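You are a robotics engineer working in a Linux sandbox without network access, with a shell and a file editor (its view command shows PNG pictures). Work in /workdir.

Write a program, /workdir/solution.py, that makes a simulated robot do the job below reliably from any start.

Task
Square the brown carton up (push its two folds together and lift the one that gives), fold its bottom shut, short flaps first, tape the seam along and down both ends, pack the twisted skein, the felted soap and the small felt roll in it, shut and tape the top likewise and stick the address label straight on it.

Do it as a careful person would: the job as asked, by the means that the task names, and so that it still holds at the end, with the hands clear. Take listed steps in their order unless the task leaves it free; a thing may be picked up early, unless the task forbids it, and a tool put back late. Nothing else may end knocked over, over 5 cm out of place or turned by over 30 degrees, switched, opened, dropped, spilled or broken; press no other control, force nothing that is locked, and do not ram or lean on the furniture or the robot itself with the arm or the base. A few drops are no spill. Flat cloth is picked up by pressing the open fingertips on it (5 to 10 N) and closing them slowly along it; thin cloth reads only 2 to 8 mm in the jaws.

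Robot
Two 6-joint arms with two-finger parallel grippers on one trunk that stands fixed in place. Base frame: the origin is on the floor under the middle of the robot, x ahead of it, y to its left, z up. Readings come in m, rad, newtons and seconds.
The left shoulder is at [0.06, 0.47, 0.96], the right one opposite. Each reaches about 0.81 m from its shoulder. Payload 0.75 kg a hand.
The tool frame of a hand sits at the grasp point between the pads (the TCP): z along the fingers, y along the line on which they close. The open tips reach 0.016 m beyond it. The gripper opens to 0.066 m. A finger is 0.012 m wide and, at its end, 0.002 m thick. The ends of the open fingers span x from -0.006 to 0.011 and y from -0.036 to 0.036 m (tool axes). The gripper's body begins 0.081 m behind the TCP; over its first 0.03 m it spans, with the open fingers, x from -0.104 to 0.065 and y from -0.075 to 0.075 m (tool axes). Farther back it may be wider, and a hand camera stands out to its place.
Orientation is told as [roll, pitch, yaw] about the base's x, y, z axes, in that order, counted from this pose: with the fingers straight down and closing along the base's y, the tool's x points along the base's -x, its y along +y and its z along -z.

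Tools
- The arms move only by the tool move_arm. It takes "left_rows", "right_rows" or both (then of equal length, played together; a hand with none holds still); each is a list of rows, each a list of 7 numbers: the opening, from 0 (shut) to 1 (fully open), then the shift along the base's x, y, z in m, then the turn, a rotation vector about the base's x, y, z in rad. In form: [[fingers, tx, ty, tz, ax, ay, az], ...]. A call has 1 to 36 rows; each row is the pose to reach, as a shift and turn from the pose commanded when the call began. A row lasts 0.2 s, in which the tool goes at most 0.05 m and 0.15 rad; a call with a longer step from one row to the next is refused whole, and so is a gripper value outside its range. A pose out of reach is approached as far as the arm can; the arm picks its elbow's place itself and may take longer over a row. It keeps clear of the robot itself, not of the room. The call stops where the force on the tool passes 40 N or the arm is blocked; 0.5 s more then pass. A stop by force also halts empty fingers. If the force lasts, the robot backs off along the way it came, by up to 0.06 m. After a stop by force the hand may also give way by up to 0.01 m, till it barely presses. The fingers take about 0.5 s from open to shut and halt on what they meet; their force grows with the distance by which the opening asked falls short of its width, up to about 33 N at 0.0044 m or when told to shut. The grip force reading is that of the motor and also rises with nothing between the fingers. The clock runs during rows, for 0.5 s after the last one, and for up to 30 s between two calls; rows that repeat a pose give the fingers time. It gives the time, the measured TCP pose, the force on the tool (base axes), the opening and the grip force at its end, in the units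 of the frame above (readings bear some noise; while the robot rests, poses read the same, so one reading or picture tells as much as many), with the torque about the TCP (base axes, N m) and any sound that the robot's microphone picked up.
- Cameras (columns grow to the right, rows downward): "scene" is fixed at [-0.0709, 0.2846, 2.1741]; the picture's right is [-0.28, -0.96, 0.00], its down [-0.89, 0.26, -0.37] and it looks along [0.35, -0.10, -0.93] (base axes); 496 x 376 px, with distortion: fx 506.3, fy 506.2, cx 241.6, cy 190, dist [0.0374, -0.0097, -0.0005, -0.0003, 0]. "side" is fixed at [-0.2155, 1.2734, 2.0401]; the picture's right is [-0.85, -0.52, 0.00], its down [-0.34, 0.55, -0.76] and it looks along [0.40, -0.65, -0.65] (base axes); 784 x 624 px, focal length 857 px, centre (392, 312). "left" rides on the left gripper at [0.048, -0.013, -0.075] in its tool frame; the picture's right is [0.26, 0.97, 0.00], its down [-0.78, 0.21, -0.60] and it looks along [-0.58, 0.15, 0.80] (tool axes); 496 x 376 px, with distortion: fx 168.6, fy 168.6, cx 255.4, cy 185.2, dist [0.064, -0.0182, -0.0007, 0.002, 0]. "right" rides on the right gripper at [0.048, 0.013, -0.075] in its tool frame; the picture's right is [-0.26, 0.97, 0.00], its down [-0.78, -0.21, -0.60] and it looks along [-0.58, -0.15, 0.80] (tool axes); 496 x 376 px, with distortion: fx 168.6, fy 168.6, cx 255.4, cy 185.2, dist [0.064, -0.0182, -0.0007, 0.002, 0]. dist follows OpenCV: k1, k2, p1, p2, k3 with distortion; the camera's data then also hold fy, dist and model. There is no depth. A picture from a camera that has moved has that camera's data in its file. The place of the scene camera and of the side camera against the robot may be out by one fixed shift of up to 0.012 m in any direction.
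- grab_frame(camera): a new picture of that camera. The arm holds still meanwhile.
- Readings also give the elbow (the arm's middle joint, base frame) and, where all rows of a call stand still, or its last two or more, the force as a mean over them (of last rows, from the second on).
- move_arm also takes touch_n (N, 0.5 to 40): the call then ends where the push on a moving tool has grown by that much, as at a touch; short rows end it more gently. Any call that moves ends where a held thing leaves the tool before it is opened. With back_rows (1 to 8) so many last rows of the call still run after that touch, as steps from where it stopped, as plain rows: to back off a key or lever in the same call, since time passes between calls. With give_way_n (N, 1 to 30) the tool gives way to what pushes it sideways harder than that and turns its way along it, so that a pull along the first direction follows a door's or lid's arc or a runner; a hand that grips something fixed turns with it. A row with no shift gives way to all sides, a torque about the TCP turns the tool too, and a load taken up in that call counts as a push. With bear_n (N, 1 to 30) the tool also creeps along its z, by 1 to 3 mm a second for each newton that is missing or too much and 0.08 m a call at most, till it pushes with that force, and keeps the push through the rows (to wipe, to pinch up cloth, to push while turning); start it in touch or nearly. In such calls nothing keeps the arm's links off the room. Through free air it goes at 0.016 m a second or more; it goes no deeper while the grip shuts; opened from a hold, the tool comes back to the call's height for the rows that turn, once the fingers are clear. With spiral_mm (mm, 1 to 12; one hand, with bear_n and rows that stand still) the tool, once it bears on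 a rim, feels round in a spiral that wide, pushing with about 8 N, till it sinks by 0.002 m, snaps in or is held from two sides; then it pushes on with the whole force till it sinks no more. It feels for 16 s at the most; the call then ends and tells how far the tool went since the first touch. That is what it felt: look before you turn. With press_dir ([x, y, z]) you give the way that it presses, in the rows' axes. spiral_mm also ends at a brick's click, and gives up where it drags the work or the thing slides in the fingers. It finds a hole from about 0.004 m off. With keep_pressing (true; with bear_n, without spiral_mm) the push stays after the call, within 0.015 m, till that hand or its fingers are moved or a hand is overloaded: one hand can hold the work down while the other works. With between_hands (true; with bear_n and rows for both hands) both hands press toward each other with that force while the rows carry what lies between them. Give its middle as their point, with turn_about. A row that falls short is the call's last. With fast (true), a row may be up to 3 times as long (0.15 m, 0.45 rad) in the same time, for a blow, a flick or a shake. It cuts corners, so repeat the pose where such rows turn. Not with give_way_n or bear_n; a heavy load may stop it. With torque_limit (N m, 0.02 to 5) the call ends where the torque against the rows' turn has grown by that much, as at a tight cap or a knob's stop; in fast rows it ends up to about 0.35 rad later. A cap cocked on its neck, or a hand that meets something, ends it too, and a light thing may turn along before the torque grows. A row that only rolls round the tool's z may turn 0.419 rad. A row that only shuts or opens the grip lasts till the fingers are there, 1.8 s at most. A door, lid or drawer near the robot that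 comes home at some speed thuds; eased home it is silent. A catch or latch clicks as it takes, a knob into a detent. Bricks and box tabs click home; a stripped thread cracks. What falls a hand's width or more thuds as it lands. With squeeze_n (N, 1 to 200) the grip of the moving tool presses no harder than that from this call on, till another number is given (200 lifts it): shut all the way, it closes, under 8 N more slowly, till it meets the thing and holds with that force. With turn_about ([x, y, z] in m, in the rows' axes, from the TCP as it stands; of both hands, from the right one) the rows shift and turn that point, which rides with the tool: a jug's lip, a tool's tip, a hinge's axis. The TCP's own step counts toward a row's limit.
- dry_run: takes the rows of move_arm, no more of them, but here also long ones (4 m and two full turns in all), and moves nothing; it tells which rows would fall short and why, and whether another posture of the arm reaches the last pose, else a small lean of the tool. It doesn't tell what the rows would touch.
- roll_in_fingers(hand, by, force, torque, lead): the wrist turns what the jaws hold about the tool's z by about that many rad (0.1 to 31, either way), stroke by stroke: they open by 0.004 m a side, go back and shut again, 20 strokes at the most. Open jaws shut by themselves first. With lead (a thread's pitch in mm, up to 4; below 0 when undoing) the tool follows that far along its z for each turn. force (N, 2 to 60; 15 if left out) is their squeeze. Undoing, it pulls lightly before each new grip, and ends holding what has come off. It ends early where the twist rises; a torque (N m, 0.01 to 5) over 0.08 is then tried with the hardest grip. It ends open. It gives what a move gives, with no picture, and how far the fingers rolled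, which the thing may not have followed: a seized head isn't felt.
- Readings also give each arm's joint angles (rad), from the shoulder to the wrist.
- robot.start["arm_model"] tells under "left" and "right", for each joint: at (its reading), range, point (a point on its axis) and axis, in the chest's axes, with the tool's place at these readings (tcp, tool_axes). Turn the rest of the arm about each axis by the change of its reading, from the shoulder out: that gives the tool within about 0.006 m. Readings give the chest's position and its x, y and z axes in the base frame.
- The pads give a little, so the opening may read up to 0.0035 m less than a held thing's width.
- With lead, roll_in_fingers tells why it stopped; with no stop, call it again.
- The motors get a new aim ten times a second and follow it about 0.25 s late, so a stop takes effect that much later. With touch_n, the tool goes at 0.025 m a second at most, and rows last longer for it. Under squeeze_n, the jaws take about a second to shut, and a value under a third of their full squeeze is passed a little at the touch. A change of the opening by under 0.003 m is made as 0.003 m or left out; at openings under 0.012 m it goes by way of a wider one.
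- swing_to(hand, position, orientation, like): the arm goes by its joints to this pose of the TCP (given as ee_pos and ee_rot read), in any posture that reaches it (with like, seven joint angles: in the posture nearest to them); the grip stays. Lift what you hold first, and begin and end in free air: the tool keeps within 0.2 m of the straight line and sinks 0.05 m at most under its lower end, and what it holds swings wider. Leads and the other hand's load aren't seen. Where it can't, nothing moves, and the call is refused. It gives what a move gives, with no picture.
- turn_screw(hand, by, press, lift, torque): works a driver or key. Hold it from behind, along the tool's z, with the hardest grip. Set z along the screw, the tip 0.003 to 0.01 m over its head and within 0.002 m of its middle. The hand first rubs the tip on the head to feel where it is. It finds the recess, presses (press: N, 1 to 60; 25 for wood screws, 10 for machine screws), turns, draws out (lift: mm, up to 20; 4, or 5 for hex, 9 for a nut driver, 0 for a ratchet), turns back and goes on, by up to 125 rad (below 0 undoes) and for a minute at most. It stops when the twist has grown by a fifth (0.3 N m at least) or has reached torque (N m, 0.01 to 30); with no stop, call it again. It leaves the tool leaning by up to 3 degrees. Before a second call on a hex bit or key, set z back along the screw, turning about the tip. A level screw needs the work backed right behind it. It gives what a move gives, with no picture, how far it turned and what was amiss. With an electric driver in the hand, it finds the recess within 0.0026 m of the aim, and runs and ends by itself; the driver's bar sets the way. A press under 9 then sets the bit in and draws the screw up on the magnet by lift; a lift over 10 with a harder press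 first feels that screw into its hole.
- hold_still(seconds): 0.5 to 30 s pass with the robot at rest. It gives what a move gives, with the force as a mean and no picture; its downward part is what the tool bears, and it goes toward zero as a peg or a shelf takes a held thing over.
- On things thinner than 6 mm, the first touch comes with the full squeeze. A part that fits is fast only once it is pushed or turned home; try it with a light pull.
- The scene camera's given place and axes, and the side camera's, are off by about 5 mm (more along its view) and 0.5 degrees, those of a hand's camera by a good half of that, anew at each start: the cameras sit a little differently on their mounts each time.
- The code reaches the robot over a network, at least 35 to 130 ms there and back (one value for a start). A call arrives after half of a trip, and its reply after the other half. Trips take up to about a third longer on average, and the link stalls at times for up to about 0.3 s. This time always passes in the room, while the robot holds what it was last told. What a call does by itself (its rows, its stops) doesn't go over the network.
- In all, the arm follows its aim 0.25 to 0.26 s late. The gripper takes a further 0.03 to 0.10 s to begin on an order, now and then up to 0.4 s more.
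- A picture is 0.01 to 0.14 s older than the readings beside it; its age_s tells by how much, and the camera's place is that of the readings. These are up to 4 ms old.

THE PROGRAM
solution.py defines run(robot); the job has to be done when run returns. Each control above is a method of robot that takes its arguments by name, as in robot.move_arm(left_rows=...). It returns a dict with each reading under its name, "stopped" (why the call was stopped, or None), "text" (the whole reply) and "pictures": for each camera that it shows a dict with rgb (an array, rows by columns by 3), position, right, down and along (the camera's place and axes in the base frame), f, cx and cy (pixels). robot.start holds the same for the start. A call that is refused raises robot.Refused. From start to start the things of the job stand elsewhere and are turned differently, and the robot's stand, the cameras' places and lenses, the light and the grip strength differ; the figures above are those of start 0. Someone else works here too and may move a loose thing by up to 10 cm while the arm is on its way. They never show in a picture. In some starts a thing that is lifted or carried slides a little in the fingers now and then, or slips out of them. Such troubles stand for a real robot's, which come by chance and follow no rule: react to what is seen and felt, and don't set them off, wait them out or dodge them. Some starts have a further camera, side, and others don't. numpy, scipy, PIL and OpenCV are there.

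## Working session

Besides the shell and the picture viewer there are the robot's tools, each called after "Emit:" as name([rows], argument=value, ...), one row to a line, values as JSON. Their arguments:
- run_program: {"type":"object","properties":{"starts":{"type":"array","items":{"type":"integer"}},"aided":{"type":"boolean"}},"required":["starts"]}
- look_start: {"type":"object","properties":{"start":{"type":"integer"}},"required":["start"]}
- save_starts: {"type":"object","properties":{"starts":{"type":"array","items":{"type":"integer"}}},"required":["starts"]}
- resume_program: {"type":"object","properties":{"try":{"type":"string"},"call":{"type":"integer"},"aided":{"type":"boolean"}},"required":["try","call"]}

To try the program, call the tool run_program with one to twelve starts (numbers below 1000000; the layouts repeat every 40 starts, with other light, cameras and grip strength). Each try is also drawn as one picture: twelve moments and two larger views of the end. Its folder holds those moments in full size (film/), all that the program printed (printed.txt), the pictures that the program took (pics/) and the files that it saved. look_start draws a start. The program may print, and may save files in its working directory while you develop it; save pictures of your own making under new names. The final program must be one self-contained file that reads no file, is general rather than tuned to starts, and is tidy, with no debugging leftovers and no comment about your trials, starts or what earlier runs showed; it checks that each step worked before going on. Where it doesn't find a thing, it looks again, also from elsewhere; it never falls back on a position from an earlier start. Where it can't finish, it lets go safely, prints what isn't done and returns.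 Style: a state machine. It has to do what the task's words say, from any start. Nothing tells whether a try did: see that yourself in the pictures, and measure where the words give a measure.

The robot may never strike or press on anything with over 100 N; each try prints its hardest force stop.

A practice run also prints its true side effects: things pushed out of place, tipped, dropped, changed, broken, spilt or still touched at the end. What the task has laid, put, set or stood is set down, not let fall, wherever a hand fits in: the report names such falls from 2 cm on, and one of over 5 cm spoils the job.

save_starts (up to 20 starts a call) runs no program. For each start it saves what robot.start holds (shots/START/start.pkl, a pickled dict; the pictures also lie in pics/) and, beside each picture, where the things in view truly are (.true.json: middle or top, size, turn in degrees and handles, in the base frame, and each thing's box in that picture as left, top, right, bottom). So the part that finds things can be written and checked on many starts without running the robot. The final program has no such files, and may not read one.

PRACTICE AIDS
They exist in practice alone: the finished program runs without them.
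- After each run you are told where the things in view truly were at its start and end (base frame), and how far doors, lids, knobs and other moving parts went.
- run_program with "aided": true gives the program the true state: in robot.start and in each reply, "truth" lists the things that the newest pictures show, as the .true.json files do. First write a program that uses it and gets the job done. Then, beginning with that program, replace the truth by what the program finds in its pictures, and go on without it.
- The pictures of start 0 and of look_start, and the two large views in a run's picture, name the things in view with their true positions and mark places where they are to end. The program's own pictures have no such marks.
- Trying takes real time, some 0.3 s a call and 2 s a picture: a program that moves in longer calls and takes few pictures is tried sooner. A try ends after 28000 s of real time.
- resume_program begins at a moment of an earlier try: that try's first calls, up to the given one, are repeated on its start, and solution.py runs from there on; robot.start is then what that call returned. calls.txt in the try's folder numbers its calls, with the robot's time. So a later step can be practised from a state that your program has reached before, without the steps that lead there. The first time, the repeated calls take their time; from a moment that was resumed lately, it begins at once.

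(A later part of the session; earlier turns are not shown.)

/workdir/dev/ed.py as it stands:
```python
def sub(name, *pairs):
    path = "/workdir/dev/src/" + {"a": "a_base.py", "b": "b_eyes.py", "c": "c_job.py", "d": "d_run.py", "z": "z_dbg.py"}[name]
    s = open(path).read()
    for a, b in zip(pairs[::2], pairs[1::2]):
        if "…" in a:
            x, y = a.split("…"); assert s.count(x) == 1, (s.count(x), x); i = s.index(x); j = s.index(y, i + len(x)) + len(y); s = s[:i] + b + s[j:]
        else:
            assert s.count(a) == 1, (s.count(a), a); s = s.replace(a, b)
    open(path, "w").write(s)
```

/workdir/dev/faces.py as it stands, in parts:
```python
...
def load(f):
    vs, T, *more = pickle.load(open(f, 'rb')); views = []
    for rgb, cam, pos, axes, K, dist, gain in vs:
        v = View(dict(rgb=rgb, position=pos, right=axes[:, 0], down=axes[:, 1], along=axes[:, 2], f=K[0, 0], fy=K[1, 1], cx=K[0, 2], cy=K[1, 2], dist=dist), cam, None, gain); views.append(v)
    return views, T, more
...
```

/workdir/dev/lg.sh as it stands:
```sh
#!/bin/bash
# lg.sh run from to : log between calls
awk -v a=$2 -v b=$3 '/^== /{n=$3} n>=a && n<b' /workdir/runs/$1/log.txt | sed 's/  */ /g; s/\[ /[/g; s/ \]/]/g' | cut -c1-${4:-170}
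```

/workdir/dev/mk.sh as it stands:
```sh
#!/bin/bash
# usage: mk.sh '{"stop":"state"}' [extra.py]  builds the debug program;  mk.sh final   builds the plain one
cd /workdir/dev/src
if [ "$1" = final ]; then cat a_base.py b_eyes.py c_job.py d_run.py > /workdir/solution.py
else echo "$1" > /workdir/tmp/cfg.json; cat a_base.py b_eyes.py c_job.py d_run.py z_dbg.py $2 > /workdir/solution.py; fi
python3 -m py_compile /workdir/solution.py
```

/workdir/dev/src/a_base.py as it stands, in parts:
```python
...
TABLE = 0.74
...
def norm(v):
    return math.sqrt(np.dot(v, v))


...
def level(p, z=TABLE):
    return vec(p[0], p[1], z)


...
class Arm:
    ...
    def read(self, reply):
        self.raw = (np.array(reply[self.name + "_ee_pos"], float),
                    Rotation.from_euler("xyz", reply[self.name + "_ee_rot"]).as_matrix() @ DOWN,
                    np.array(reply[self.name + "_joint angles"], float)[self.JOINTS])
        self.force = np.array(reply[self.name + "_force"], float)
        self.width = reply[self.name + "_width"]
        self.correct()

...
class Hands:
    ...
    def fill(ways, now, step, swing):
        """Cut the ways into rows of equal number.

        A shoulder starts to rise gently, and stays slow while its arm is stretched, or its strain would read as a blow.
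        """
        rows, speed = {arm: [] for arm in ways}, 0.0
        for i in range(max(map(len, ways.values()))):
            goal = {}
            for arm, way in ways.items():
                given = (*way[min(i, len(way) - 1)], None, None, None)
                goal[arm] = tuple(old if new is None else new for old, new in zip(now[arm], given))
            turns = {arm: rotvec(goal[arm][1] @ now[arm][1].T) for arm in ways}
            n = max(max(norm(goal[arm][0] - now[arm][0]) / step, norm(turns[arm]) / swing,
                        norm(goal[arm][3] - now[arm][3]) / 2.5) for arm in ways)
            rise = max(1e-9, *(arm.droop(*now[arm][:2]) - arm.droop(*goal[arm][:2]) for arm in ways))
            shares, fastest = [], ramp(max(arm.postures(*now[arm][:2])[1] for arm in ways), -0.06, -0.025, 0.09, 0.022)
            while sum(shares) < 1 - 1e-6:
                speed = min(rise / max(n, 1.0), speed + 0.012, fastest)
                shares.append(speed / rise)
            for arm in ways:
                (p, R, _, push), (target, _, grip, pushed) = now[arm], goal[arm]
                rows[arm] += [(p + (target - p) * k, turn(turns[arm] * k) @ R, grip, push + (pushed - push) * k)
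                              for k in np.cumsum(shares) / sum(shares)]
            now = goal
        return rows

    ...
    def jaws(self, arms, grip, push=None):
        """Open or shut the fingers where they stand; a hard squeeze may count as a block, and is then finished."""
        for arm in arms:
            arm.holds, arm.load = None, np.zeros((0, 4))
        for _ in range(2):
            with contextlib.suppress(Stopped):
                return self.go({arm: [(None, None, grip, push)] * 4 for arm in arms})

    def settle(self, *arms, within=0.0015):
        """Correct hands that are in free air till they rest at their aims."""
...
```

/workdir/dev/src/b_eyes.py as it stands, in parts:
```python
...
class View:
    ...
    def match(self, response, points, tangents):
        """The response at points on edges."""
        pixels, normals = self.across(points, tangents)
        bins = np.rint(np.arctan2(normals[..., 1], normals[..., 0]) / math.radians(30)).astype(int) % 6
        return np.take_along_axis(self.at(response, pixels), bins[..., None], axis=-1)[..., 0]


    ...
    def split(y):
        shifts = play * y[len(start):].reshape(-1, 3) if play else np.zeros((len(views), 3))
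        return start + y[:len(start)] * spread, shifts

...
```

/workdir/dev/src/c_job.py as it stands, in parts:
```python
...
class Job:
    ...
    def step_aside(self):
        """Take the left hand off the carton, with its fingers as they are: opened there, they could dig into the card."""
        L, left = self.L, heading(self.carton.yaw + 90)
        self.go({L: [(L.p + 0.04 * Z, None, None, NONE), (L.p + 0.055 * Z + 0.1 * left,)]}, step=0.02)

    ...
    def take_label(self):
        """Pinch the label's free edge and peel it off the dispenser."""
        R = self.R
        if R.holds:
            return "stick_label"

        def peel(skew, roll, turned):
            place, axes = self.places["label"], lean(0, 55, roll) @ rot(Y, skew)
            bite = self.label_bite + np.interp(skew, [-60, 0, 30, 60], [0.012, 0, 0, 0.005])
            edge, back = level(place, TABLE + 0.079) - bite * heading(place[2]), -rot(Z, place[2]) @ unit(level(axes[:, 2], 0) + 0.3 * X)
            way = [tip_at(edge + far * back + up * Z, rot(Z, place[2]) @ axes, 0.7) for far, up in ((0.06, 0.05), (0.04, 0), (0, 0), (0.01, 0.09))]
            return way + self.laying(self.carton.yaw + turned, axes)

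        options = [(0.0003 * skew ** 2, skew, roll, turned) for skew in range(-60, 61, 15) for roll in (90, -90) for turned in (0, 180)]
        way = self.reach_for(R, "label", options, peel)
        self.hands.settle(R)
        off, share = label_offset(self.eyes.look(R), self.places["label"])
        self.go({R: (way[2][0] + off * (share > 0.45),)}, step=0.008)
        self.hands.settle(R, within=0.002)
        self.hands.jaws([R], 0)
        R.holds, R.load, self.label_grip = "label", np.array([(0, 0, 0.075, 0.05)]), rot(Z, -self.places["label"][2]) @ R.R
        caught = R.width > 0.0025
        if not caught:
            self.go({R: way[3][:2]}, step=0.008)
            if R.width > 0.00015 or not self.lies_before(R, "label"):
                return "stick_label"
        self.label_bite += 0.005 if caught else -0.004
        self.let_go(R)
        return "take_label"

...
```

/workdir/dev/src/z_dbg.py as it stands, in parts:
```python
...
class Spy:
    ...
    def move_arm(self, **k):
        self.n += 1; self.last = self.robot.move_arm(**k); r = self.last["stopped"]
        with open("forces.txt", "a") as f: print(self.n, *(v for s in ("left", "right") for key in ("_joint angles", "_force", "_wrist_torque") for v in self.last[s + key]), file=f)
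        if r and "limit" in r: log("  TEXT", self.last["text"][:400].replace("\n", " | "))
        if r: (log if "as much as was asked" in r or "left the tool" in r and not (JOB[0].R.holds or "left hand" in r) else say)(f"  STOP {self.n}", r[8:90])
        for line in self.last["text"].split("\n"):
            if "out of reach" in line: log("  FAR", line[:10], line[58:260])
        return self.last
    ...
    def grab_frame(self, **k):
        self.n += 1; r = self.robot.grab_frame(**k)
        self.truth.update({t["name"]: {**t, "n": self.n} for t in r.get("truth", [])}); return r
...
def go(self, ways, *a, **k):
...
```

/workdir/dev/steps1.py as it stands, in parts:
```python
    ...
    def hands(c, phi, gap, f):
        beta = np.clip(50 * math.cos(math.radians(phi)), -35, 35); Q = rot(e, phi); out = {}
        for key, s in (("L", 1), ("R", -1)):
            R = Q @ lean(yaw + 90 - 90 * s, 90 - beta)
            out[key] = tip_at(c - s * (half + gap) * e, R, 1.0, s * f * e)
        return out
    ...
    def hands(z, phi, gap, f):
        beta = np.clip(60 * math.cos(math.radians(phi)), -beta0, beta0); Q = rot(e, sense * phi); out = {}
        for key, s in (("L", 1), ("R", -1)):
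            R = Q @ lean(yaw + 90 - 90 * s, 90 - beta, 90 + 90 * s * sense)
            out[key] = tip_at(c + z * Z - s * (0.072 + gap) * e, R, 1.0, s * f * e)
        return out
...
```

View /workdir/tmp/a.png

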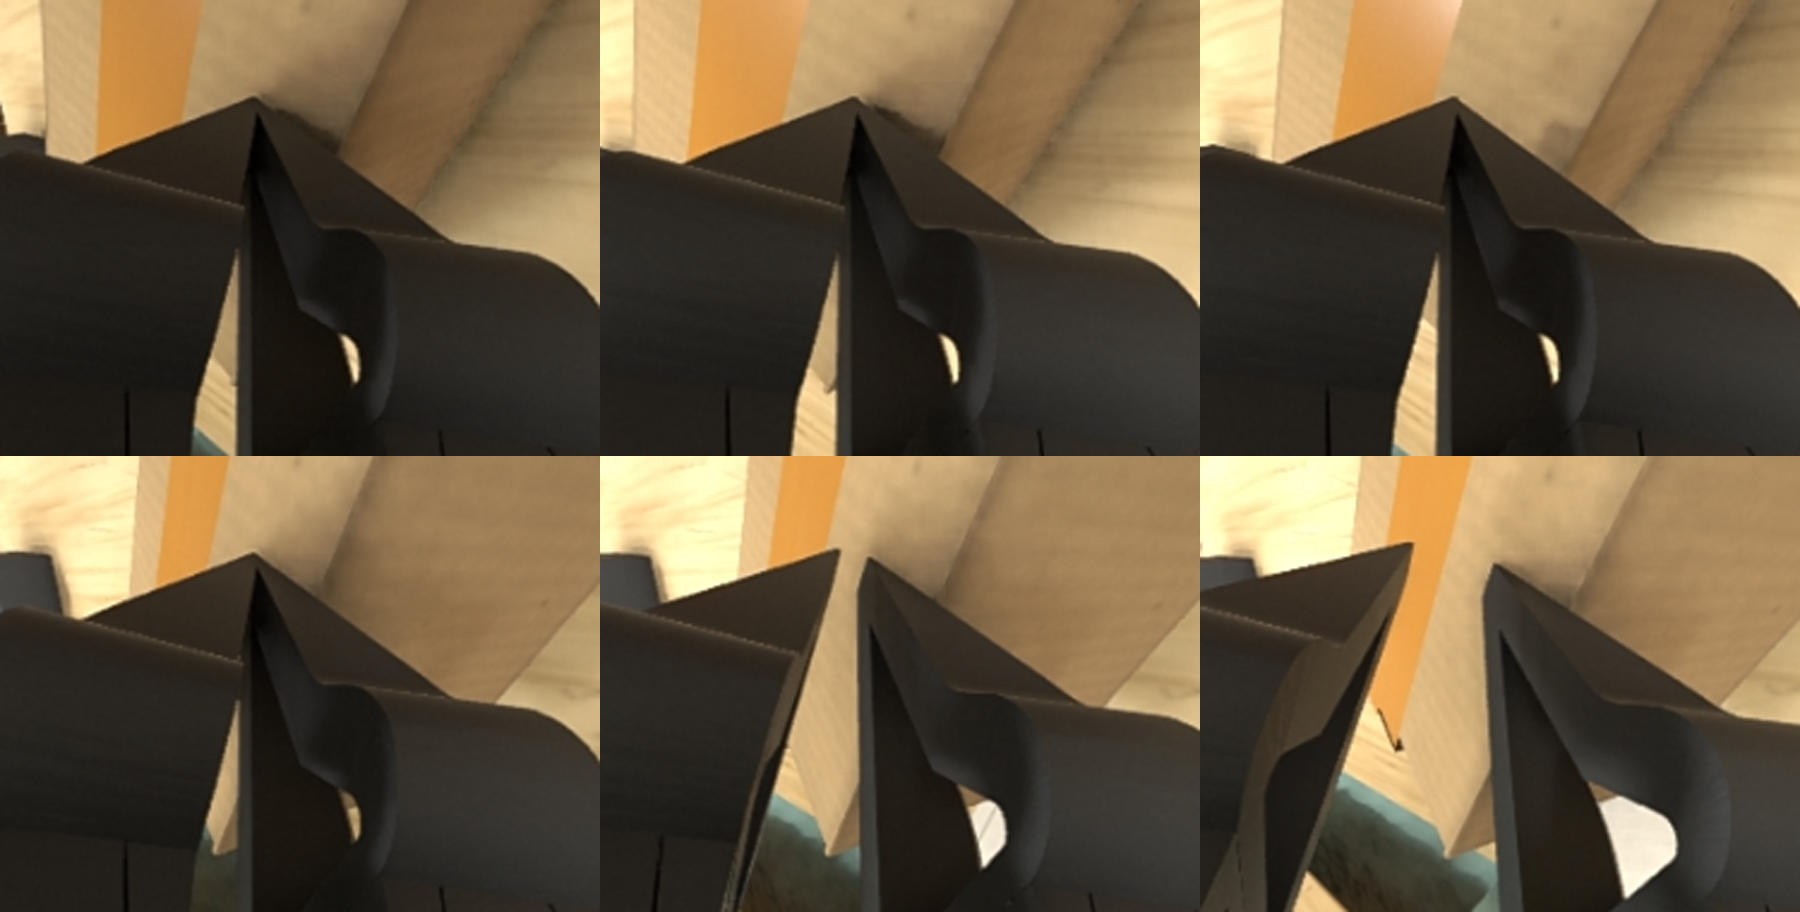

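```bash
cd /workdir && cat > dev/ststat.py <<'E'
import glob, re, sys, numpy as np
out=[]
for run in sys.argv[1:]:
  for d in sorted(glob.glob(f'/workdir/runs/{run}_start*')):
    try: F={int(l.split()[0]):list(map(float,l.split()[1:])) for l in open(d+'/forces.txt')}
    except FileNotFoundError: continue
    L=open(d+'/log.txt').read().split('\n')
    st=None
    for i,l in enumerate(L):
        m=re.match(r' \[(\d+) \d+s (\w+):\d+\] l \[([^\]]*)\] e\[([^\]]*)\]',l)
        if m and m[2]=='steady': st=(int(m[1]),m[3].split()[2],m[4].split()[2])
        m2=re.match(r' \[(\d+) \d+s tear_tape',l)
        if m2 and st:
            fz=[F[k][9] for k in range(st[0],int(m2[1])+1) if k in F]
            out.append((max(fz),d[14:],st,fz[0],fz[-1])); st=None
for o in sorted(out)[::-1][:14]: print(o)
print(len(out), np.percentile([o[0] for o in out],[0,25,50,75,100]), np.percentile([o[4] for o in out],[0,25,50,75,100]))
print([o for o in out if '156' in o[1]])
E
python3 dev/ststat.py 153 157 158
```

```text
(19.4, '157_start155', (475, '0.842', '-3'), 18.0, 18.2)
(18.8, '157_start154', (448, '0.842', '-3'), 18.2, 16.9)
(18.6, '158_start160', (451, '0.842', '-3'), 18.6, 15.6)
(18.3, '157_start150', (455, '0.844', '-1'), 18.0, 17.8)
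(18.0, '153_start132', (489, '0.841', '-4'), 16.9, 17.1)
(17.7, '157_start148', (442, '0.842', '-3'), 17.7, 15.4)
(17.5, '158_start156', (495, '0.842', '-3'), 17.3, 17.1)
(17.5, '157_start155', (204, '0.911', '-4'), 16.0, 16.5)
(17.5, '157_start147', (445, '0.84', '-5'), 15.9, 17.5)
(17.4, '153_start131', (167, '0.909', '-5'), 16.4, 16.4)
(17.3, '157_start150', (183, '0.912', '-2'), 16.4, 16.9)
(17.1, '153_start136', (496, '0.838', '-7'), 16.0, 15.0)
(17.1, '153_start135', (466, '0.841', '-4'), 17.1, 16.3)
(17.1, '153_start130', (458, '0.841', '-4'), 16.2, 15.6)
60 [12.9   15.175 15.85  16.9   19.4  ] [ 9.9   13.875 15.05  15.85  18.2  ]
[(15.8, '158_start156', (228, '0.91', '-4'), 14.3, 14.9), (17.5, '158_start156', (495, '0.842', '-3'), 17.3, 17.1)]
```

```bash
cd /workdir && cat > solution.py <<'E'
import numpy as np
def show(robot, r, tag, cam="left"):
    g = robot.grab_frame(camera=cam)
    T = {t["name"]: t for t in g.get("truth", [])}
    c = T.get("brown carton", {}); f = T.get("brown carton back top flap", {})
    print(tag, r["left_ee_pos"], r["left_force"], f.get("pivot"), f.get("now"), (r["stopped"] or "")[:40])
    return f.get("pivot", [0, 0, 0])[2]
def run(robot):
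    def dz(d, step=0.004):
        n = int(np.ceil(abs(d) / step))
        return robot.move_arm(left_rows=[[0, 0, 0, d * (k + 1) / n, 0, 0, 0] for k in range(n)])
    for d in (0.006, 0.012, 0.02, 0.03, 0.04):
        show(robot, dz(-d), f"press {d}")
        if show(robot, dz(d + 0.07), "  up") > 0.85: break
        dz(-0.07)
E
```

```text
(no output)
```

Emit:
resume_program(try="158_start156", call=514, aided=true)

```text
start 156: the program ran to its end; ended at 895 s after 19 calls; force stops 1, the hardest at 40 N; side effects: order back top is still touched; order gun is still touched; picture: runs/161_start156/film.png
truly, at the start (base frame, m): brown carton middle [0.419, 0.108, 0.742], turned -90.0 degrees; twisted skein middle [0.37, 0.472, 0.758], turned -126.0 degrees; brown carton inside top [0.374, 0.109, 0.813], turned -90.0 degrees; felted soap middle [0.417, 0.279, 0.756], turned 95.0 degrees; small felt roll middle [0.512, 0.407, 0.759], turned -46.0 degrees; address label middle [0.485, -0.424, 0.815], turned -94.0 degrees; brown carton back bottom flap middle [0.332, -0.031, 0.751], turned to 0.0 degrees (shut 90.0, open 0.0); brown carton back wall middle [0.418, -0.032, 0.751], turned to 178.0 degrees (shut 90.0, open 0.0); leaflet middle [0.657, 0.323, 0.887], turned -88.0 degrees; brown carton front bottom flap middle [0.333, 0.109, 0.742], turned to 0.0 degrees (shut 90.0, open 0.0); brown carton back top flap middle [0.504, -0.032, 0.751], turned to 0.0 degrees (shut 90.0, open 0.0); brown carton left bottom flap middle [0.337, 0.144, 0.748], turned to 0.0 degrees (shut 90.0, open 0.0); brown carton left wall middle [0.419, 0.143, 0.748], turned to 2.0 degrees (shut 90.0, open 0.0); brown carton front top flap middle [0.505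, 0.108, 0.742], turned to 0.0 degrees (shut 90.0, open 0.0); brown carton left top flap middle [0.502, 0.143, 0.748], turned to 0.0 degrees (shut 90.0, open 0.0); teal tape gun middle [0.463, -0.277, 0.769], turned 0.0 degrees
truly, at the end (base frame, m): brown carton inside top [0.395, 0.047, 0.819], turned 151.0 degrees; address label middle [0.485, -0.424, 0.815], turned -94.0 degrees; brown carton back top flap middle [0.392, 0.053, 0.92], turned to 90.3 degrees (shut 90.0, open 0.0); brown carton back wall middle [0.416, 0.097, 0.884], turned to 92.7 degrees (shut 90.0, open 0.0); brown carton left top flap middle [0.441, -0.014, 0.903], turned to 90.6 degrees (shut 90.0, open 0.0); teal tape gun middle [0.254, 0.086, 1.081], turned -32.0 degrees; brown carton front top flap middle [0.364, -0.01, 0.897], turned to 90.3 degrees (shut 90.0, open 0.0); brown carton right top flap middle [0.318, 0.058, 0.907], turned to 90.0 degrees (shut 90.0, open 0.0); brown carton right wall middle [0.292, 0.088, 0.863], turned to 87.3 degrees (shut 90.0, open 0.0); leaflet middle [0.657, 0.323, 0.887], turned -88.0 degrees
truly, parts that move: brown carton back bottom flap turns from 90 (shut) to 0 (open) degrees: 0 at the start, 0 to 0 on the way, 0 at the end; brown carton back wall turns from 90 (shut) to 0 (open) degrees: 178 at the start, 92.7 to 178 on the way, 92.7 at the end; brown carton front bottom flap turns from 90 (shut) to 0 (open) degrees: 0 at the start, 0 to 0 on the way, 0 at the end; brown carton back top flap turns from 90 (shut) to 0 (open) degrees: 0 at the start, 0 to 90.3 on the way, 90.3 at the end; brown carton left bottom flap turns from 90 (shut) to 0 (open) degrees: 0 at the start, 0 to 0 on the way, 0 at the end; brown carton left wall turns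 from 90 (shut) to 0 (open) degrees: 2 at the start, 2 to 2 on the way, 2 at the end; brown carton front top flap turns from 90 (shut) to 0 (open) degrees: 0 at the start, 0 to 90.3 on the way, 90.3 at the end; brown carton left top flap turns from 90 (shut) to 0 (open) degrees: 0 at the start, 0 to 90.7 on the way, 90.6 at the end
press 0.006 [0.4263, 0.0543, 0.8522] [-8.4, 9.1, 22.8] [0.417, 0.073, 0.843] 90.3 
  up [0.4206, 0.0602, 0.8857] [1.8, -2.5, -4.3] [0.412, 0.08, 0.843] 90.3 
press 0.012 [0.4275, 0.0544, 0.8524] [-5.0, 8.1, 26.7] [0.415, 0.076, 0.843] 90.3 
  up [0.421, 0.0611, 0.8844] [1.5, -0.8, -3.7] [0.408, 0.084, 0.843] 90.3 
press 0.02 [0.4283, 0.0533, 0.8522] [-8.3, 13.3, 31.4] [0.412, 0.078, 0.843] 90.3 
  up [0.4213, 0.0613, 0.8848] [1.1, -0.5, -4.1] [0.405, 0.087, 0.843] 90.3 
press 0.03 [0.429, 0.0512, 0.8522] [1.3, -1.6, 2.0] [0.409, 0.08, 0.843] 90.3 stopped in row 8 (left hand): the force 
  up [0.4293, 0.0525, 0.932] [3.1, -1.9, -6.4] [0.409, 0.082, 0.932] 90.3
```

```bash
cd /workdir && cat > solution.py <<'E'
import numpy as np
def show(robot, r, tag, cam="left"):
    g = robot.grab_frame(camera=cam)
    T = {t["name"]: t for t in g.get("truth", [])}
    c = T.get("brown carton", {}); f = T.get("brown carton back top flap", {})
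    print(tag, r["left_ee_pos"], r["left_force"], f.get("pivot"), f.get("now"), (r["stopped"] or "")[:40])
    return f.get("pivot", [0, 0, 0])[2]
def run(robot):
    def dz(d, step=0.004):
        n = int(np.ceil(abs(d) / step))
        return robot.move_arm(left_rows=[[0, 0, 0, d * (k + 1) / n, 0, 0, 0] for k in range(n)])
    for step in (0.012, 0.018, 0.024, 0.036):
        if show(robot, dz(0.07, step), f"up {step}") > 0.85: break
        show(robot, dz(-0.07), " down")
E
```

```text
(no output)
```

Emit:
resume_program(try="158_start156", call=514, aided=true)

```text
start 156: the program ran to its end; ended at 875 s after 14 calls; force stops 0; side effects: order back top is still touched; order gun is still touched; picture: runs/162_start156/film.png
truly, at the start (base frame, m): brown carton middle [0.419, 0.108, 0.742], turned -90.0 degrees; twisted skein middle [0.37, 0.472, 0.758], turned -126.0 degrees; brown carton inside top [0.374, 0.109, 0.813], turned -90.0 degrees; felted soap middle [0.417, 0.279, 0.756], turned 95.0 degrees; small felt roll middle [0.512, 0.407, 0.759], turned -46.0 degrees; address label middle [0.485, -0.424, 0.815], turned -94.0 degrees; brown carton back bottom flap middle [0.332, -0.031, 0.751], turned to 0.0 degrees (shut 90.0, open 0.0); brown carton back wall middle [0.418, -0.032, 0.751], turned to 178.0 degrees (shut 90.0, open 0.0); leaflet middle [0.657, 0.323, 0.887], turned -88.0 degrees; brown carton front bottom flap middle [0.333, 0.109, 0.742], turned to 0.0 degrees (shut 90.0, open 0.0); brown carton back top flap middle [0.504, -0.032, 0.751], turned to 0.0 degrees (shut 90.0, open 0.0); brown carton left bottom flap middle [0.337, 0.144, 0.748], turned to 0.0 degrees (shut 90.0, open 0.0); brown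 carton left wall middle [0.419, 0.143, 0.748], turned to 2.0 degrees (shut 90.0, open 0.0); brown carton front top flap middle [0.505, 0.108, 0.742], turned to 0.0 degrees (shut 90.0, open 0.0); brown carton left top flap middle [0.502, 0.143, 0.748], turned to 0.0 degrees (shut 90.0, open 0.0); teal tape gun middle [0.463, -0.277, 0.769], turned 0.0 degrees
truly, at the end (base frame, m): address label middle [0.485, -0.424, 0.815], turned -94.0 degrees; brown carton back top flap middle [0.385, 0.058, 0.865], turned to 90.3 degrees (shut 90.0, open 0.0); brown carton back wall middle [0.41, 0.091, 0.82], turned to 92.8 degrees (shut 90.0, open 0.0); brown carton left top flap middle [0.432, -0.011, 0.868], turned to 90.7 degrees (shut 90.0, open 0.0); teal tape gun middle [0.254, 0.085, 1.082], turned -33.0 degrees; brown carton front top flap middle [0.356, -0.008, 0.858], turned to 90.3 degrees (shut 90.0, open 0.0); brown carton right top flap middle [0.31, 0.06, 0.848], turned to 90.0 degrees (shut 90.0, open 0.0); brown carton right wall middle [0.287, 0.078, 0.797], turned to 87.2 degrees (shut 90.0, open 0.0); leaflet middle [0.657, 0.323, 0.887], turned -88.0 degrees
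truly, parts that move: brown carton back bottom flap turns from 90 (shut) to 0 (open) degrees: 0 at the start, 0 to 0 on the way, 0 at the end; brown carton back wall turns from 90 (shut) to 0 (open) degrees: 178 at the start, 92.8 to 178 on the way, 92.8 at the end; brown carton front bottom flap turns from 90 (shut) to 0 (open) degrees: 0 at the start, 0 to 0 on the way, 0 at the end; brown carton back top flap turns from 90 (shut) to 0 (open) degrees: 0 at the start, 0 to 90.3 on the way, 90.3 at the end; brown carton left bottom flap turns from 90 (shut) to 0 (open) degrees: 0 at the start, 0 to 0 on the way, 0 at the end; brown carton left wall turns from 90 (shut) to 0 (open) degrees: 2 at the start, 2 to 2 on the way, 2 at the end; brown carton front top flap turns from 90 (shut) to 0 (open) degrees: 0 at the start, 0 to 90.3 on the way, 90.3 at the end; brown carton left top flap turns from 90 (shut) to 0 (open) degrees: 0 at the start, 0 to 90.7 on the way, 90.7 at the end
up 0.012 [0.421, 0.0605, 0.884] [1.3, -0.3, -3.8] [0.411, 0.08, 0.843] 90.3 
 down [0.426, 0.0568, 0.8531] [-1.4, 4.1, 17.8] [0.412, 0.078, 0.843] 90.3 
up 0.018 [0.4213, 0.0608, 0.8847] [1.8, -0.7, -5.0] [0.409, 0.082, 0.843] 90.3 
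 down [0.4261, 0.0575, 0.8533] [-3.8, 6.7, 17.8] [0.41, 0.08, 0.843] 90.3 
up 0.024 [0.4218, 0.0612, 0.8843] [1.2, -1.2, -3.9] [0.406, 0.085, 0.843] 90.3 
 down [0.4263, 0.0564, 0.853] [-2.3, 4.9, 17.6] [0.407, 0.083, 0.843] 90.3 
up 0.036 [0.4201, 0.0612, 0.8809] [0.2, -0.6, -6.0] [0.401, 0.089, 0.869] 90.3
```

```bash
cd /workdir && cat > solution.py <<'E'
import numpy as np
def show(robot, r, tag, cam="left"):
    g = robot.grab_frame(camera=cam)
    T = {t["name"]: t for t in g.get("truth", [])}
    c = T.get("brown carton", {}); f = T.get("brown carton back top flap", {})
    print(tag, r["left_ee_pos"], r["left_force"], f.get("pivot"), f.get("now"), (r["stopped"] or "")[:40])
    return f.get("pivot", [0, 0, 0])[2]
def run(robot):
    def dz(d, step=0.004, x=0, y=0):
        n = int(np.ceil(abs(d) / step))
        return robot.move_arm(left_rows=[[0, x, y, d * (k + 1) / n, 0, 0, 0] for k in range(n)])
    for step in (0.036, 0.005, 0.005, 0.036, 0.005, 0.036, 0.005, 0.036, 0.005, 0.005):
        show(robot, dz(0.07, step), f"up {step}")
        dz(-0.07, 0.004, -0.002, 0.003)
E
```

```text
(no output)
```

Emit:
resume_program(try="158_start156", call=514, aided=true)

```text
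start 156: the program ran to its end; ended at 924 s after 30 calls; force stops 0; side effects: order back top is still touched; order gun is still touched; picture: runs/163_start156/film.png
truly, at the start (base frame, m): brown carton middle [0.419, 0.108, 0.742], turned -90.0 degrees; twisted skein middle [0.37, 0.472, 0.758], turned -126.0 degrees; brown carton inside top [0.374, 0.109, 0.813], turned -90.0 degrees; felted soap middle [0.417, 0.279, 0.756], turned 95.0 degrees; small felt roll middle [0.512, 0.407, 0.759], turned -46.0 degrees; address label middle [0.485, -0.424, 0.815], turned -94.0 degrees; brown carton back bottom flap middle [0.332, -0.031, 0.751], turned to 0.0 degrees (shut 90.0, open 0.0); brown carton back wall middle [0.418, -0.032, 0.751], turned to 178.0 degrees (shut 90.0, open 0.0); leaflet middle [0.657, 0.323, 0.887], turned -88.0 degrees; brown carton front bottom flap middle [0.333, 0.109, 0.742], turned to 0.0 degrees (shut 90.0, open 0.0); brown carton back top flap middle [0.504, -0.032, 0.751], turned to 0.0 degrees (shut 90.0, open 0.0); brown carton left bottom flap middle [0.337, 0.144, 0.748], turned to 0.0 degrees (shut 90.0, open 0.0); brown carton left wall middle [0.419, 0.143, 0.748], turned to 2.0 degrees (shut 90.0, open 0.0); brown carton front top flap middle [0.505, 0.108, 0.742], turned to 0.0 degrees (shut 90.0, open 0.0); brown carton left top flap middle [0.502, 0.143, 0.748], turned to 0.0 degrees (shut 90.0, open 0.0); teal tape gun middle [0.463, -0.277, 0.769], turned 0.0 degrees
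truly, at the end (base frame, m): brown carton middle [0.333, -0.02, 0.792], turned 154.0 degrees; address label middle [0.485, -0.424, 0.815], turned -94.0 degrees; brown carton back top flap middle [0.375, 0.08, 0.843], turned to 90.3 degrees (shut 90.0, open 0.0); brown carton back wall middle [0.391, 0.112, 0.792], turned to 92.8 degrees (shut 90.0, open 0.0); brown carton left top flap middle [0.425, 0.013, 0.839], turned to 90.5 degrees (shut 90.0, open 0.0); teal tape gun middle [0.255, 0.086, 1.083], turned -30.0 degrees; brown carton front top flap middle [0.349, 0.012, 0.843], turned to 90.2 degrees (shut 90.0, open 0.0); brown carton right top flap middle [0.299, 0.079, 0.839], turned to 90.0 degrees (shut 90.0, open 0.0); brown carton right wall middle [0.266, 0.093, 0.792], turned to 87.2 degrees (shut 90.0, open 0.0); leaflet middle [0.657, 0.323, 0.887], turned -88.0 degrees
truly, parts that move: brown carton back bottom flap turns from 90 (shut) to 0 (open) degrees: 0 at the start, 0 to 0 on the way, 0 at the end; brown carton back wall turns from 90 (shut) to 0 (open) degrees: 178 at the start, 92.8 to 178 on the way, 92.8 at the end; brown carton front bottom flap turns from 90 (shut) to 0 (open) degrees: 0 at the start, 0 to 0 on the way, 0 at the end; brown carton back top flap turns from 90 (shut) to 0 (open) degrees: 0 at the start, 0 to 90.3 on the way, 90.3 at the end; brown carton left bottom flap turns from 90 (shut) to 0 (open) degrees: 0 at the start, 0 to 0 on the way, 0 at the end; brown carton left wall turns from 90 (shut) to 0 (open) degrees: 2 at the start, 2 to 2 on the way, 2 at the end; brown carton front top flap turns from 90 (shut) to 0 (open) degrees: 0 at the start, 0 to 90.3 on the way, 90.2 at the end; brown carton left top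 flap turns from 90 (shut) to 0 (open) degrees: 0 at the start, 0 to 90.7 on the way, 90.5 at the end
up 0.036 [0.4187, 0.0602, 0.88] [1.4, -0.5, -5.6] [0.409, 0.08, 0.872] 90.3 
up 0.005 [0.4197, 0.0637, 0.8862] [0.8, -1.5, -4.3] [0.41, 0.085, 0.843] 90.3 
up 0.005 [0.4172, 0.0669, 0.8854] [1.3, -0.1, -3.9] [0.409, 0.085, 0.843] 90.3 
up 0.036 [0.4136, 0.0701, 0.8821] [0.1, -1.5, -7.0] [0.405, 0.09, 0.875] 90.3 
up 0.005 [0.4131, 0.0725, 0.8866] [2.2, -0.8, -4.2] [0.404, 0.094, 0.843] 90.3 
up 0.036 [0.4091, 0.0736, 0.8823] [0.6, -1.1, -6.1] [0.399, 0.096, 0.874] 90.3 
up 0.005 [0.409, 0.0783, 0.8875] [1.6, -1.1, -4.0] [0.399, 0.101, 0.843] 90.3 
up 0.036 [0.4038, 0.0795, 0.8843] [0.1, -1.6, -5.9] [0.392, 0.104, 0.876] 90.3 
up 0.005 [0.4046, 0.0849, 0.8879] [0.9, -0.7, -4.7] [0.393, 0.109, 0.843] 90.3 
up 0.005 [0.4023, 0.0874, 0.8881] [1.9, -1.7, -3.2] [0.39, 0.113, 0.843] 90.3
```

```bash
cd /workdir && python3 - <<'E'
exec(open('/workdir/dev/ed.py').read())
sub("a", '''        A shoulder starts to rise gently, and stays slow while its arm is stretched, or its strain would read as a blow.
''', '''        A shoulder starts to rise gently, and stays slow while its arm is stretched, or its strain would read as a blow.
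        A push is let go slowly, or the card may cling to the fingertip.
''',
'''            n = max(max(norm(goal[arm][0] - now[arm][0]) / step, norm(turns[arm]) / swing,
''', '''            easing = any(norm(now[arm][3]) > 4.5 and not goal[arm][3].any() for arm in ways)
            n = max(max(norm(goal[arm][0] - now[arm][0]) / (0.003 if easing else step), norm(turns[arm]) / swing,
''')
sub("c", '''        """Take the left hand off the carton, with its fingers as they are: opened there, they could dig into the card."""
''', '''        """Take the left hand off the carton."""
''')
E
dev/lg.sh 158_start161 485 515 230; cat runs/158_start161/printed.txt | tail -5
```

```text
== take_label 489
 choose right [0.0, -90.0, 0.0] [0.3 -0. 2.7 -2.6 0.5 1.3] 0.76
 [490 816s travel:552] r [0.404 -0.404 0.872] e[1 0 3] r0 F[4 2 -4] w0.0458
 spot label [0.495 -0.404 0.822] 0.87 err [0. 6.] 1
 [493 817s reach_for:1315] r [0.426 -0.404 0.821] e[0 1 2] r0 F[-3 0 3] w0.0458
 label off [-6. -2. 1.] q0.78
 [495 818s settle:432] r [0.425 -0.404 0.819] e[0 1 0] r0 F[2 1 3] w0.0458
 label off [-6. -2. 0.] q0.78
 [497 820s take_label:2209] r [0.459 -0.407 0.817] e[-1 -1 -2] r0 F[-4 -1 2] w0.0458
 [498 820s settle:432] r [0.46 -0.407 0.819] e[0 -1 0] r0 F[-2 -1 -6] w0.0458
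 TEXT time_s: 821.4 | left_ee_pos: [0.2635, 0.1936, 0.9578] | left_ee_rot: [-0.052, -0.819, -0.89] | left_force: [1.5, -0.6, 2.4] | left_mean force: [3.62, -3.92, 0.04] | left_wrist_torque: [0.14, 0.08, -0.04] | left_width: 0.0654
 STOP 499 in row 1 (right hand): the force on the tool passed its limit at 73 N (the reading
 TROUBLE stopped in row 1 (right hand): the force on the tool passed its limit at 73 N (the readings are from after the stop); the commanded pose is now the measured one
 [499 821s jaws:421] r [0.461 -0.407 0.825] e[0 0 0] r0 F[-1 -1 5] w0.0002
 ^ raised in jaws:421
 [500 823s jaws:421] r [0.461 -0.407 0.825] e[0 0 0] r0 F[-1 1 6] w0.0002
 [501 826s take_label:2215] r [0.446 -0.406 0.895] e[-9 -1 -14] r2 F[-1 1 -6] w0.0002
== stick_label 501
 choose right [-28.881] [1.3 0.9 0.7 -0.9 1.7 0.2] 0.53
 [502 832s travel:552] r [0.353 -0.002 0.932] e[-10 -2 -15] r3 F[-3 -13 -1] w0.0002
 [503 832s settle:432] r [0.37 -0.001 0.952] e[7 0 5] r1 F[-4 -15 -1] w0.0002
 [504 833s settle:432] r [0.363 -0. 0.942] e[0 0 -6] r1 F[5 18 -1] w0.0002
 [505 834s settle:432] r [0.363 -0. 0.943] e[0 0 -5] r1 F[2 2 -4] w0.0002
 fit 508 upright 0.387 0.014 -29 sh4 q0.81 1,3,-0@90/90 0,3,-0@90/90 1,3,-0@90/90 2,3,-0@90/90 0s
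 FIT 508 upr 0.387 0.014 -29 sh4 q0.81 1,3,-0@90/90 0,3,-0@90/90 1,3,-0@90/90 2,3,-0@90/90
 [509 839s stick_label:2237] r [0.34 0.015 0.862] e[1 3 10] r1 F[0 1 3] w0.0002
 choose left [15.0, 0.0] [0.9 0.8 0.8 0.2 1.4 -1.2] 0.71
 [510 846s travel:552] l [0.401 -0.009 0.871] e[2 0 1] r1 F[-6 7 0] w0.0395
 [511 848s stick_label:2239] l [0.398 -0.008 0.842] e[-1 1 -3] r1 F[3 -2 15] w0.0387
 [512 850s jaws:421] r [0.341 0.014 0.858] e[1 2 6] r1 F[0 2 2] w0.0101
 [513 852s stick_label:2241] r [0.303 0.033 0.858] e[-1 1 7] r1 F[-1 -15 2] w0.0101
 [514 856s stick_label:2242] r [0.248 -0.029 0.904] e[0 0 2] r0 F[1 12 -2] w0.0101 l [0.399 -0.007 0.86] e[0 2 -10] r1 F[2 -3 -2] w0.0395
 [515 863s travel:552] l [0.34 0.183 1.03] e[-1 0 -4] r1 F[6 -5 2] w0.0654 r [0.341 -0.153 1.04] e[0 1 7] r1 F[5 5 2] w0.0659
 fit 518 upright 0.386 0.013 -28 sh3 q0.86 -0,3,-0@90/90 0,4,-0@90/90 0,4,-0@90/90 1,3,-0@90/90 0s
 FIT 518 upr 0.386 0.013 -28 sh3 q0.86 -0,3,-0@90/90 0,4,-0@90/90 0,4,-0@90/90 1,3,-0@90/90
 spot label [0.373 -0.004 -30.345] 0.99 err [-1. 4.] 1
  STOP 499 in row 1 (right hand): the force on the tool passed its limit at 73 N (the reading
survey@0 make_room@32 slide@32 inspect_lying@38 make_room@42 square@42 inspect_lying@61 stand_up@65 short@79 crease_far@98 near@112 right@135 left@141 take_gun@148 right_gun@156 tape@161 put_gun@200 check_tape@205 tip_over@213 set_upright@227 spread@241 pick@253 stow@263 pick@275 stow@289 pick@302 stow@315 pick@326 gather@332 short@344 crease_far@369 near@383 right@406 left@412 take_gun@419 right_gun@427 tape@432 put_gun@473 check_tape@478 take_label@489 stick_label@501 press_label@521 -> done
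```

```bash
cd /workdir && cat > dev/labstat.py <<'E'
import glob, re, sys, numpy as np
for run in sys.argv[1:]:
  for d in sorted(glob.glob(f'/workdir/runs/{run}_start*')):
    try: T=open(d+'/log.txt').read()
    except FileNotFoundError: continue
    for sec in T.split('== ')[1:]:
        if not sec.startswith('take_label'): continue
        rows=re.findall(r'\[(\d+) \d+s (\w+):\d+\] r \[([^\]]*)\] e\[([^\]]*)\] r\d+ F\[([^\]]*)\] w([\d.]+)',sec)
        k=[i for i,r in enumerate(rows) if r[1]=='jaws']
        if not k: continue
        a,b=rows[k[0]-1],rows[k[0]]
        dp=(np.array(b[2].split(),float)-np.array(a[2].split(),float))*1000
        ch=re.findall(r'choose right (\[[^\]]*\])',sec)[-1]; off=re.findall(r'label off (\[[^\]]*\])',sec)[-1]
        print(d[14:].replace('start',''),ch.replace('.0','').replace(' ',''),off.replace('.',''),'z',a[2].split()[2],dp.round().astype(int),'Fz',b[4].split()[2],b[5],'STOP' if 'STOP' in sec else '')
E
python3 dev/labstat.py 150 153 157 158; grep -h "passed its limit at" runs/1[2-5]*/log.txt | grep STOP | sed 's/.*limit at \([0-9]*\) N.*/\1/' | sort -n | uniq -c | tr '\n' ';'; grep -n "def label_offset" -A16 dev/src/b_eyes.py
```

```text
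150_120 [0,90,0] [-2  0 -2] z 0.82 [2 2 3] Fz 10 0.0 
150_121 [0,-90,0] [0 0 0] z 0.818 [2 1 4] Fz 5 0.0 
150_123 [-60,90,180] [0 0 0] z 0.823 [ 3 -1  5] Fz 8 0.0 
150_124 [15,90,0] [-4  5 -6] z 0.817 [2 0 2] Fz 7 0.0 
150_126 [0,-90,0] [-0 -4 -0] z 0.818 [3 0 3] Fz 9 0.0 
150_127 [-15,-90,0] [-3 -4 -1] z 0.819 [3 0 5] Fz 12 0.0004 
153_128 [15,-90,180] [-1 -5 -2] z 0.818 [3 0 3] Fz 10 0.0002 
153_129 [-15,90,180] [2 4 3] z 0.816 [ 2 -5  5] Fz 17 0.0006 
153_130 [15,-90,180] [ 0 -2  0] z 0.819 [3 1 3] Fz 8 0.0 
153_131 [30,-90,180] [-1 -2 -0] z 0.819 [2 1 4] Fz 7 0.0002 
153_132 [15,90,0] [  9   1 -16] z 0.818 [ 1 -1  0] Fz 6 0.0 
153_133 [15,90,0] [ 3 -2  4] z 0.819 [2 0 2] Fz 4 0.0 
153_134 [15,90,0] [ 4 25  1] z 0.818 [1 0 3] Fz 7 0.0 
153_135 [-30,90,180] [-1  3  0] z 0.82 [ 2 -1  4] Fz 13 0.0005 
153_136 [-15,-90,0] [-10  -2  -0] z 0.819 [2 0 5] Fz 5 0.0007 
153_186 [-30,-90,0] [-2 -4 -2] z 0.818 [4 1 7] Fz 14 0.0003 
157_145 [0,-90,0] [-0 -0 -0] z 0.819 [2 1 6] Fz 16 0.0001 
157_147 [15,-90,180] [ 0 -1  0] z 0.815 [2 1 5] Fz 10 0.0 
157_148 [-15,90,180] [ 1 -1 -1] z 0.818 [2 1 2] Fz 11 0.0004 
157_149 [0,-90,0] [-0  1  4] z 0.816 [1 0 5] Fz 18 0.0 
157_150 [15,90,0] [ 3 -0 -2] z 0.818 [1 0 1] Fz 9 0.0002 
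157_151 [0,-90,0] [-1 -3 -0] z 0.819 [3 0 5] Fz 8 0.0 
157_152 [0,90,0] [-6 -5 -3] z 0.818 [ 2 -1  1] Fz 5 0.0 
157_153 [-30,-90,0] [ 0 -4 -1] z 0.817 [1 1 5] Fz 14 0.0008 
157_154 [0,90,0] [ 2 -3 -2] z 0.817 [2 0 3] Fz 8 0.0002 
157_155 [0,-90,0] [0 2 0] z 0.822 [3 0 2] Fz 12 0.0 
158_157 [0,-90,0] [-1 -3 -0] z 0.817 [ 2 -1  3] Fz 10 0.0002 
158_158 [0,-90,0] [-1 -4 -3] z 0.817 [0 0 3] Fz 15 0.0003 
158_159 [45,90,0] [-5  5 -1] z 0.818 [1 1 3] Fz 10 0.0001 
158_160 [0,90,0] [-5 -8 -1] z 0.821 [1 0 1] Fz 6 0.0001 
158_161 [0,-90,0] [-6 -2  0] z 0.819 [1 0 6] Fz 5 0.0002 STOP
158_162 [-15,-90,0] [-10  -6   1] z 0.82 [2 0 3] Fz 10 0.002 
158_163 [60,-90,180] [-1 -2  2] z 0.819 [ 2 -2  6] Fz 9 0.0004 
158_164 [15,90,0] [ 4  9 -6] z 0.817 [0 5 5] Fz 16 0.0001 
158_165 [15,90,0] [ 13   5 -16] z 0.818 [ 1 -1  2] Fz 5 0.0001 
     47 40;      2 41;      1 42;      2 43;      1 47;      1 48;      1 49;      1 73;264:def label_offset(view, place):
265-    """How far the label on its dispenser lies off this place as one near view has it, and how well it shows."""
266-    _, height, _, half, *_ = PARTS["label"][0]
267-    corners = [vec(a * half[0], b * half[1], height) for a, b in ((1, 1), (1, -1), (-1, -1), (-1, 1))]
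268-    shape = outline([(corners[k - 1], corners[k], 20) for k in range(4)])
269-    view.robot[:] = 0
270-    view.log[:] = cv2.GaussianBlur(0.4 * view.mask("white"), (0, 0), 1.2)[..., None]
271-    off, share = refine(lambda x: moved(shape, level(place) + x[:3], rot(Z, place[2] + x[3])), np.zeros(4), (0.03, 0.03, 0.03, 8),
272-                        [view], (0.008, 0.005, 0.003, 0.002, 0.002))
273-    return off[:3], share
274-
275-
276-def flat_carton():
277-    """The flat carton about the middle of its lower long wall; x runs from its left fold to its right fold."""
278-    lines = [(vec(-0.105, -0.05, 0.004), vec(-0.105, 0.05, 0.004), 8), (vec(0.245, -0.05, 0.008), vec(0.245, 0.05, 0.008), 8)]
279-    for k in (1, -1):
280-        for (x0, y0), (x1, y1), z, n in (((-0.1, 0.1215), (0.03, 0.1215), 0.002, 10), ((0.04, 0.1215), (0.24, 0.1215), 0.011, 16),
```

```bash
cd /workdir && python3 - <<'E'
import pickle, cv2, numpy as np
v=pickle.load(open('runs/158_start161/lab496.pkl','rb'))
im=v[0][0][0][:,:,::-1]
print({k:t for k,t in v[1].items() if 'carton' not in k})
cv2.imwrite('tmp/a.png',cv2.resize(im[60:330,100:460],None,fx=2.5,fy=2.5,interpolation=cv2.INTER_CUBIC))
E
```

```text
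{'twisted skein': {'name': 'twisted skein', 'centre': [0.342, -0.018, 0.766], 'size': [0.15, 0.038, 0.037], 'yaw': -32.0, 'tilt': 0, 'foot_top_z': [0.747, 0.784], 'n': 496}, 'felted soap': {'name': 'felted soap', 'centre': [0.381, 0.05, 0.762], 'size': [0.082, 0.054, 0.032], 'yaw': -28.0, 'tilt': 4, 'foot_top_z': [0.743, 0.781], 'n': 496}, 'small felt roll': {'name': 'small felt roll', 'centre': [0.359, 0.016, 0.785], 'size': [0.13, 0.037, 0.038], 'yaw': 152.0, 'tilt': 45, 'foot_top_z': [0.754, 0.816], 'n': 496}, 'address label': {'name': 'address label', 'centre': [0.495, -0.41, 0.815], 'size': [0.076, 0.114, 0.0], 'yaw': -90.0, 'tilt': 0, 'foot_top_z': [0.814, 0.816], 'n': 496}, 'label feeder': {'name': 'label feeder', 'centre': [0.521, -0.41, 0.777], 'size': [0.12, 0.118, 0.075], 'yaw': -90.0, 'tilt': 0, 'foot_top_z': [0.74, 0.815], 'n': 496}, 'teal tape gun': {'name': 'teal tape gun', 'centre': [0.487, -0.254, 0.769], 'size': [0.307, 0.125, 0.058], 'yaw': 6.0, 'tilt': 0, 'foot_top_z': [0.74, 0.798], 'handles': [[0.396, -0.28, 0.769]], 'n': 496}}
```

View /workdir/tmp/a.png

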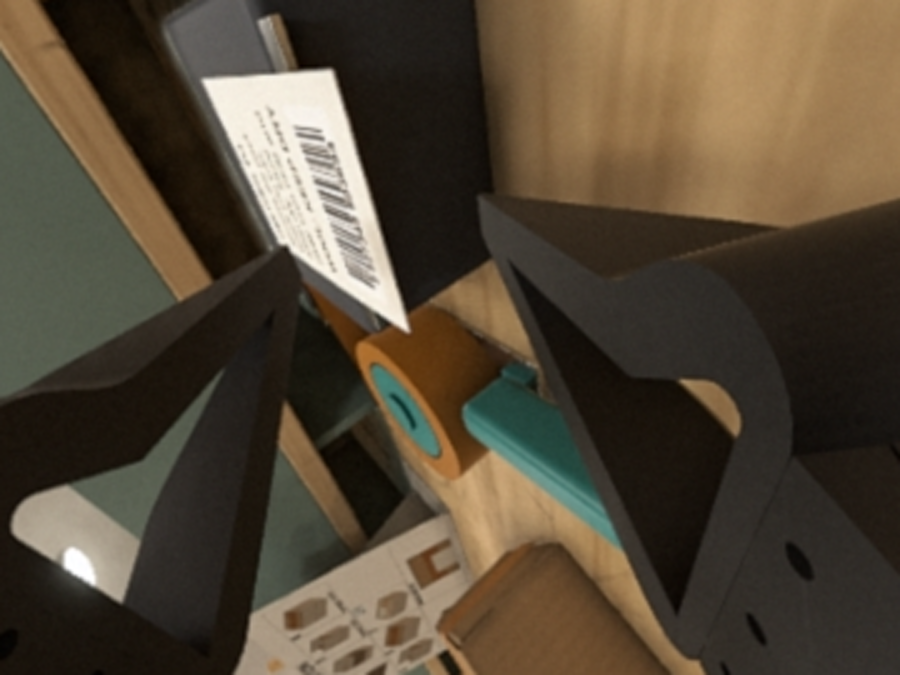

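```bash
cd /workdir && python3 - <<'E'
exec(open('/workdir/dev/ed.py').read())
sub("c", "level(place, TABLE + 0.079) - bite", "level(place, TABLE + 0.082) - bite",
'''        self.hands.settle(R, within=0.002)
        self.hands.jaws([R], 0)
        R.holds, R.load''', '''        self.hands.settle(R, within=0.002)
        self.go({R: [(None, None, grip) for grip in np.linspace(0.4, 0.05, 8)]})
        self.hands.jaws([R], 0)
        R.holds, R.load''',
'''"""Pinch the label's free edge and peel it off the dispenser."""''', '''"""Pinch the label's free edge, slowly because a finger may meet the dispenser, and peel it off."""''')
E
dev/mk.sh '{"max":8,"lines":2}'
```

```text
(no output)
```

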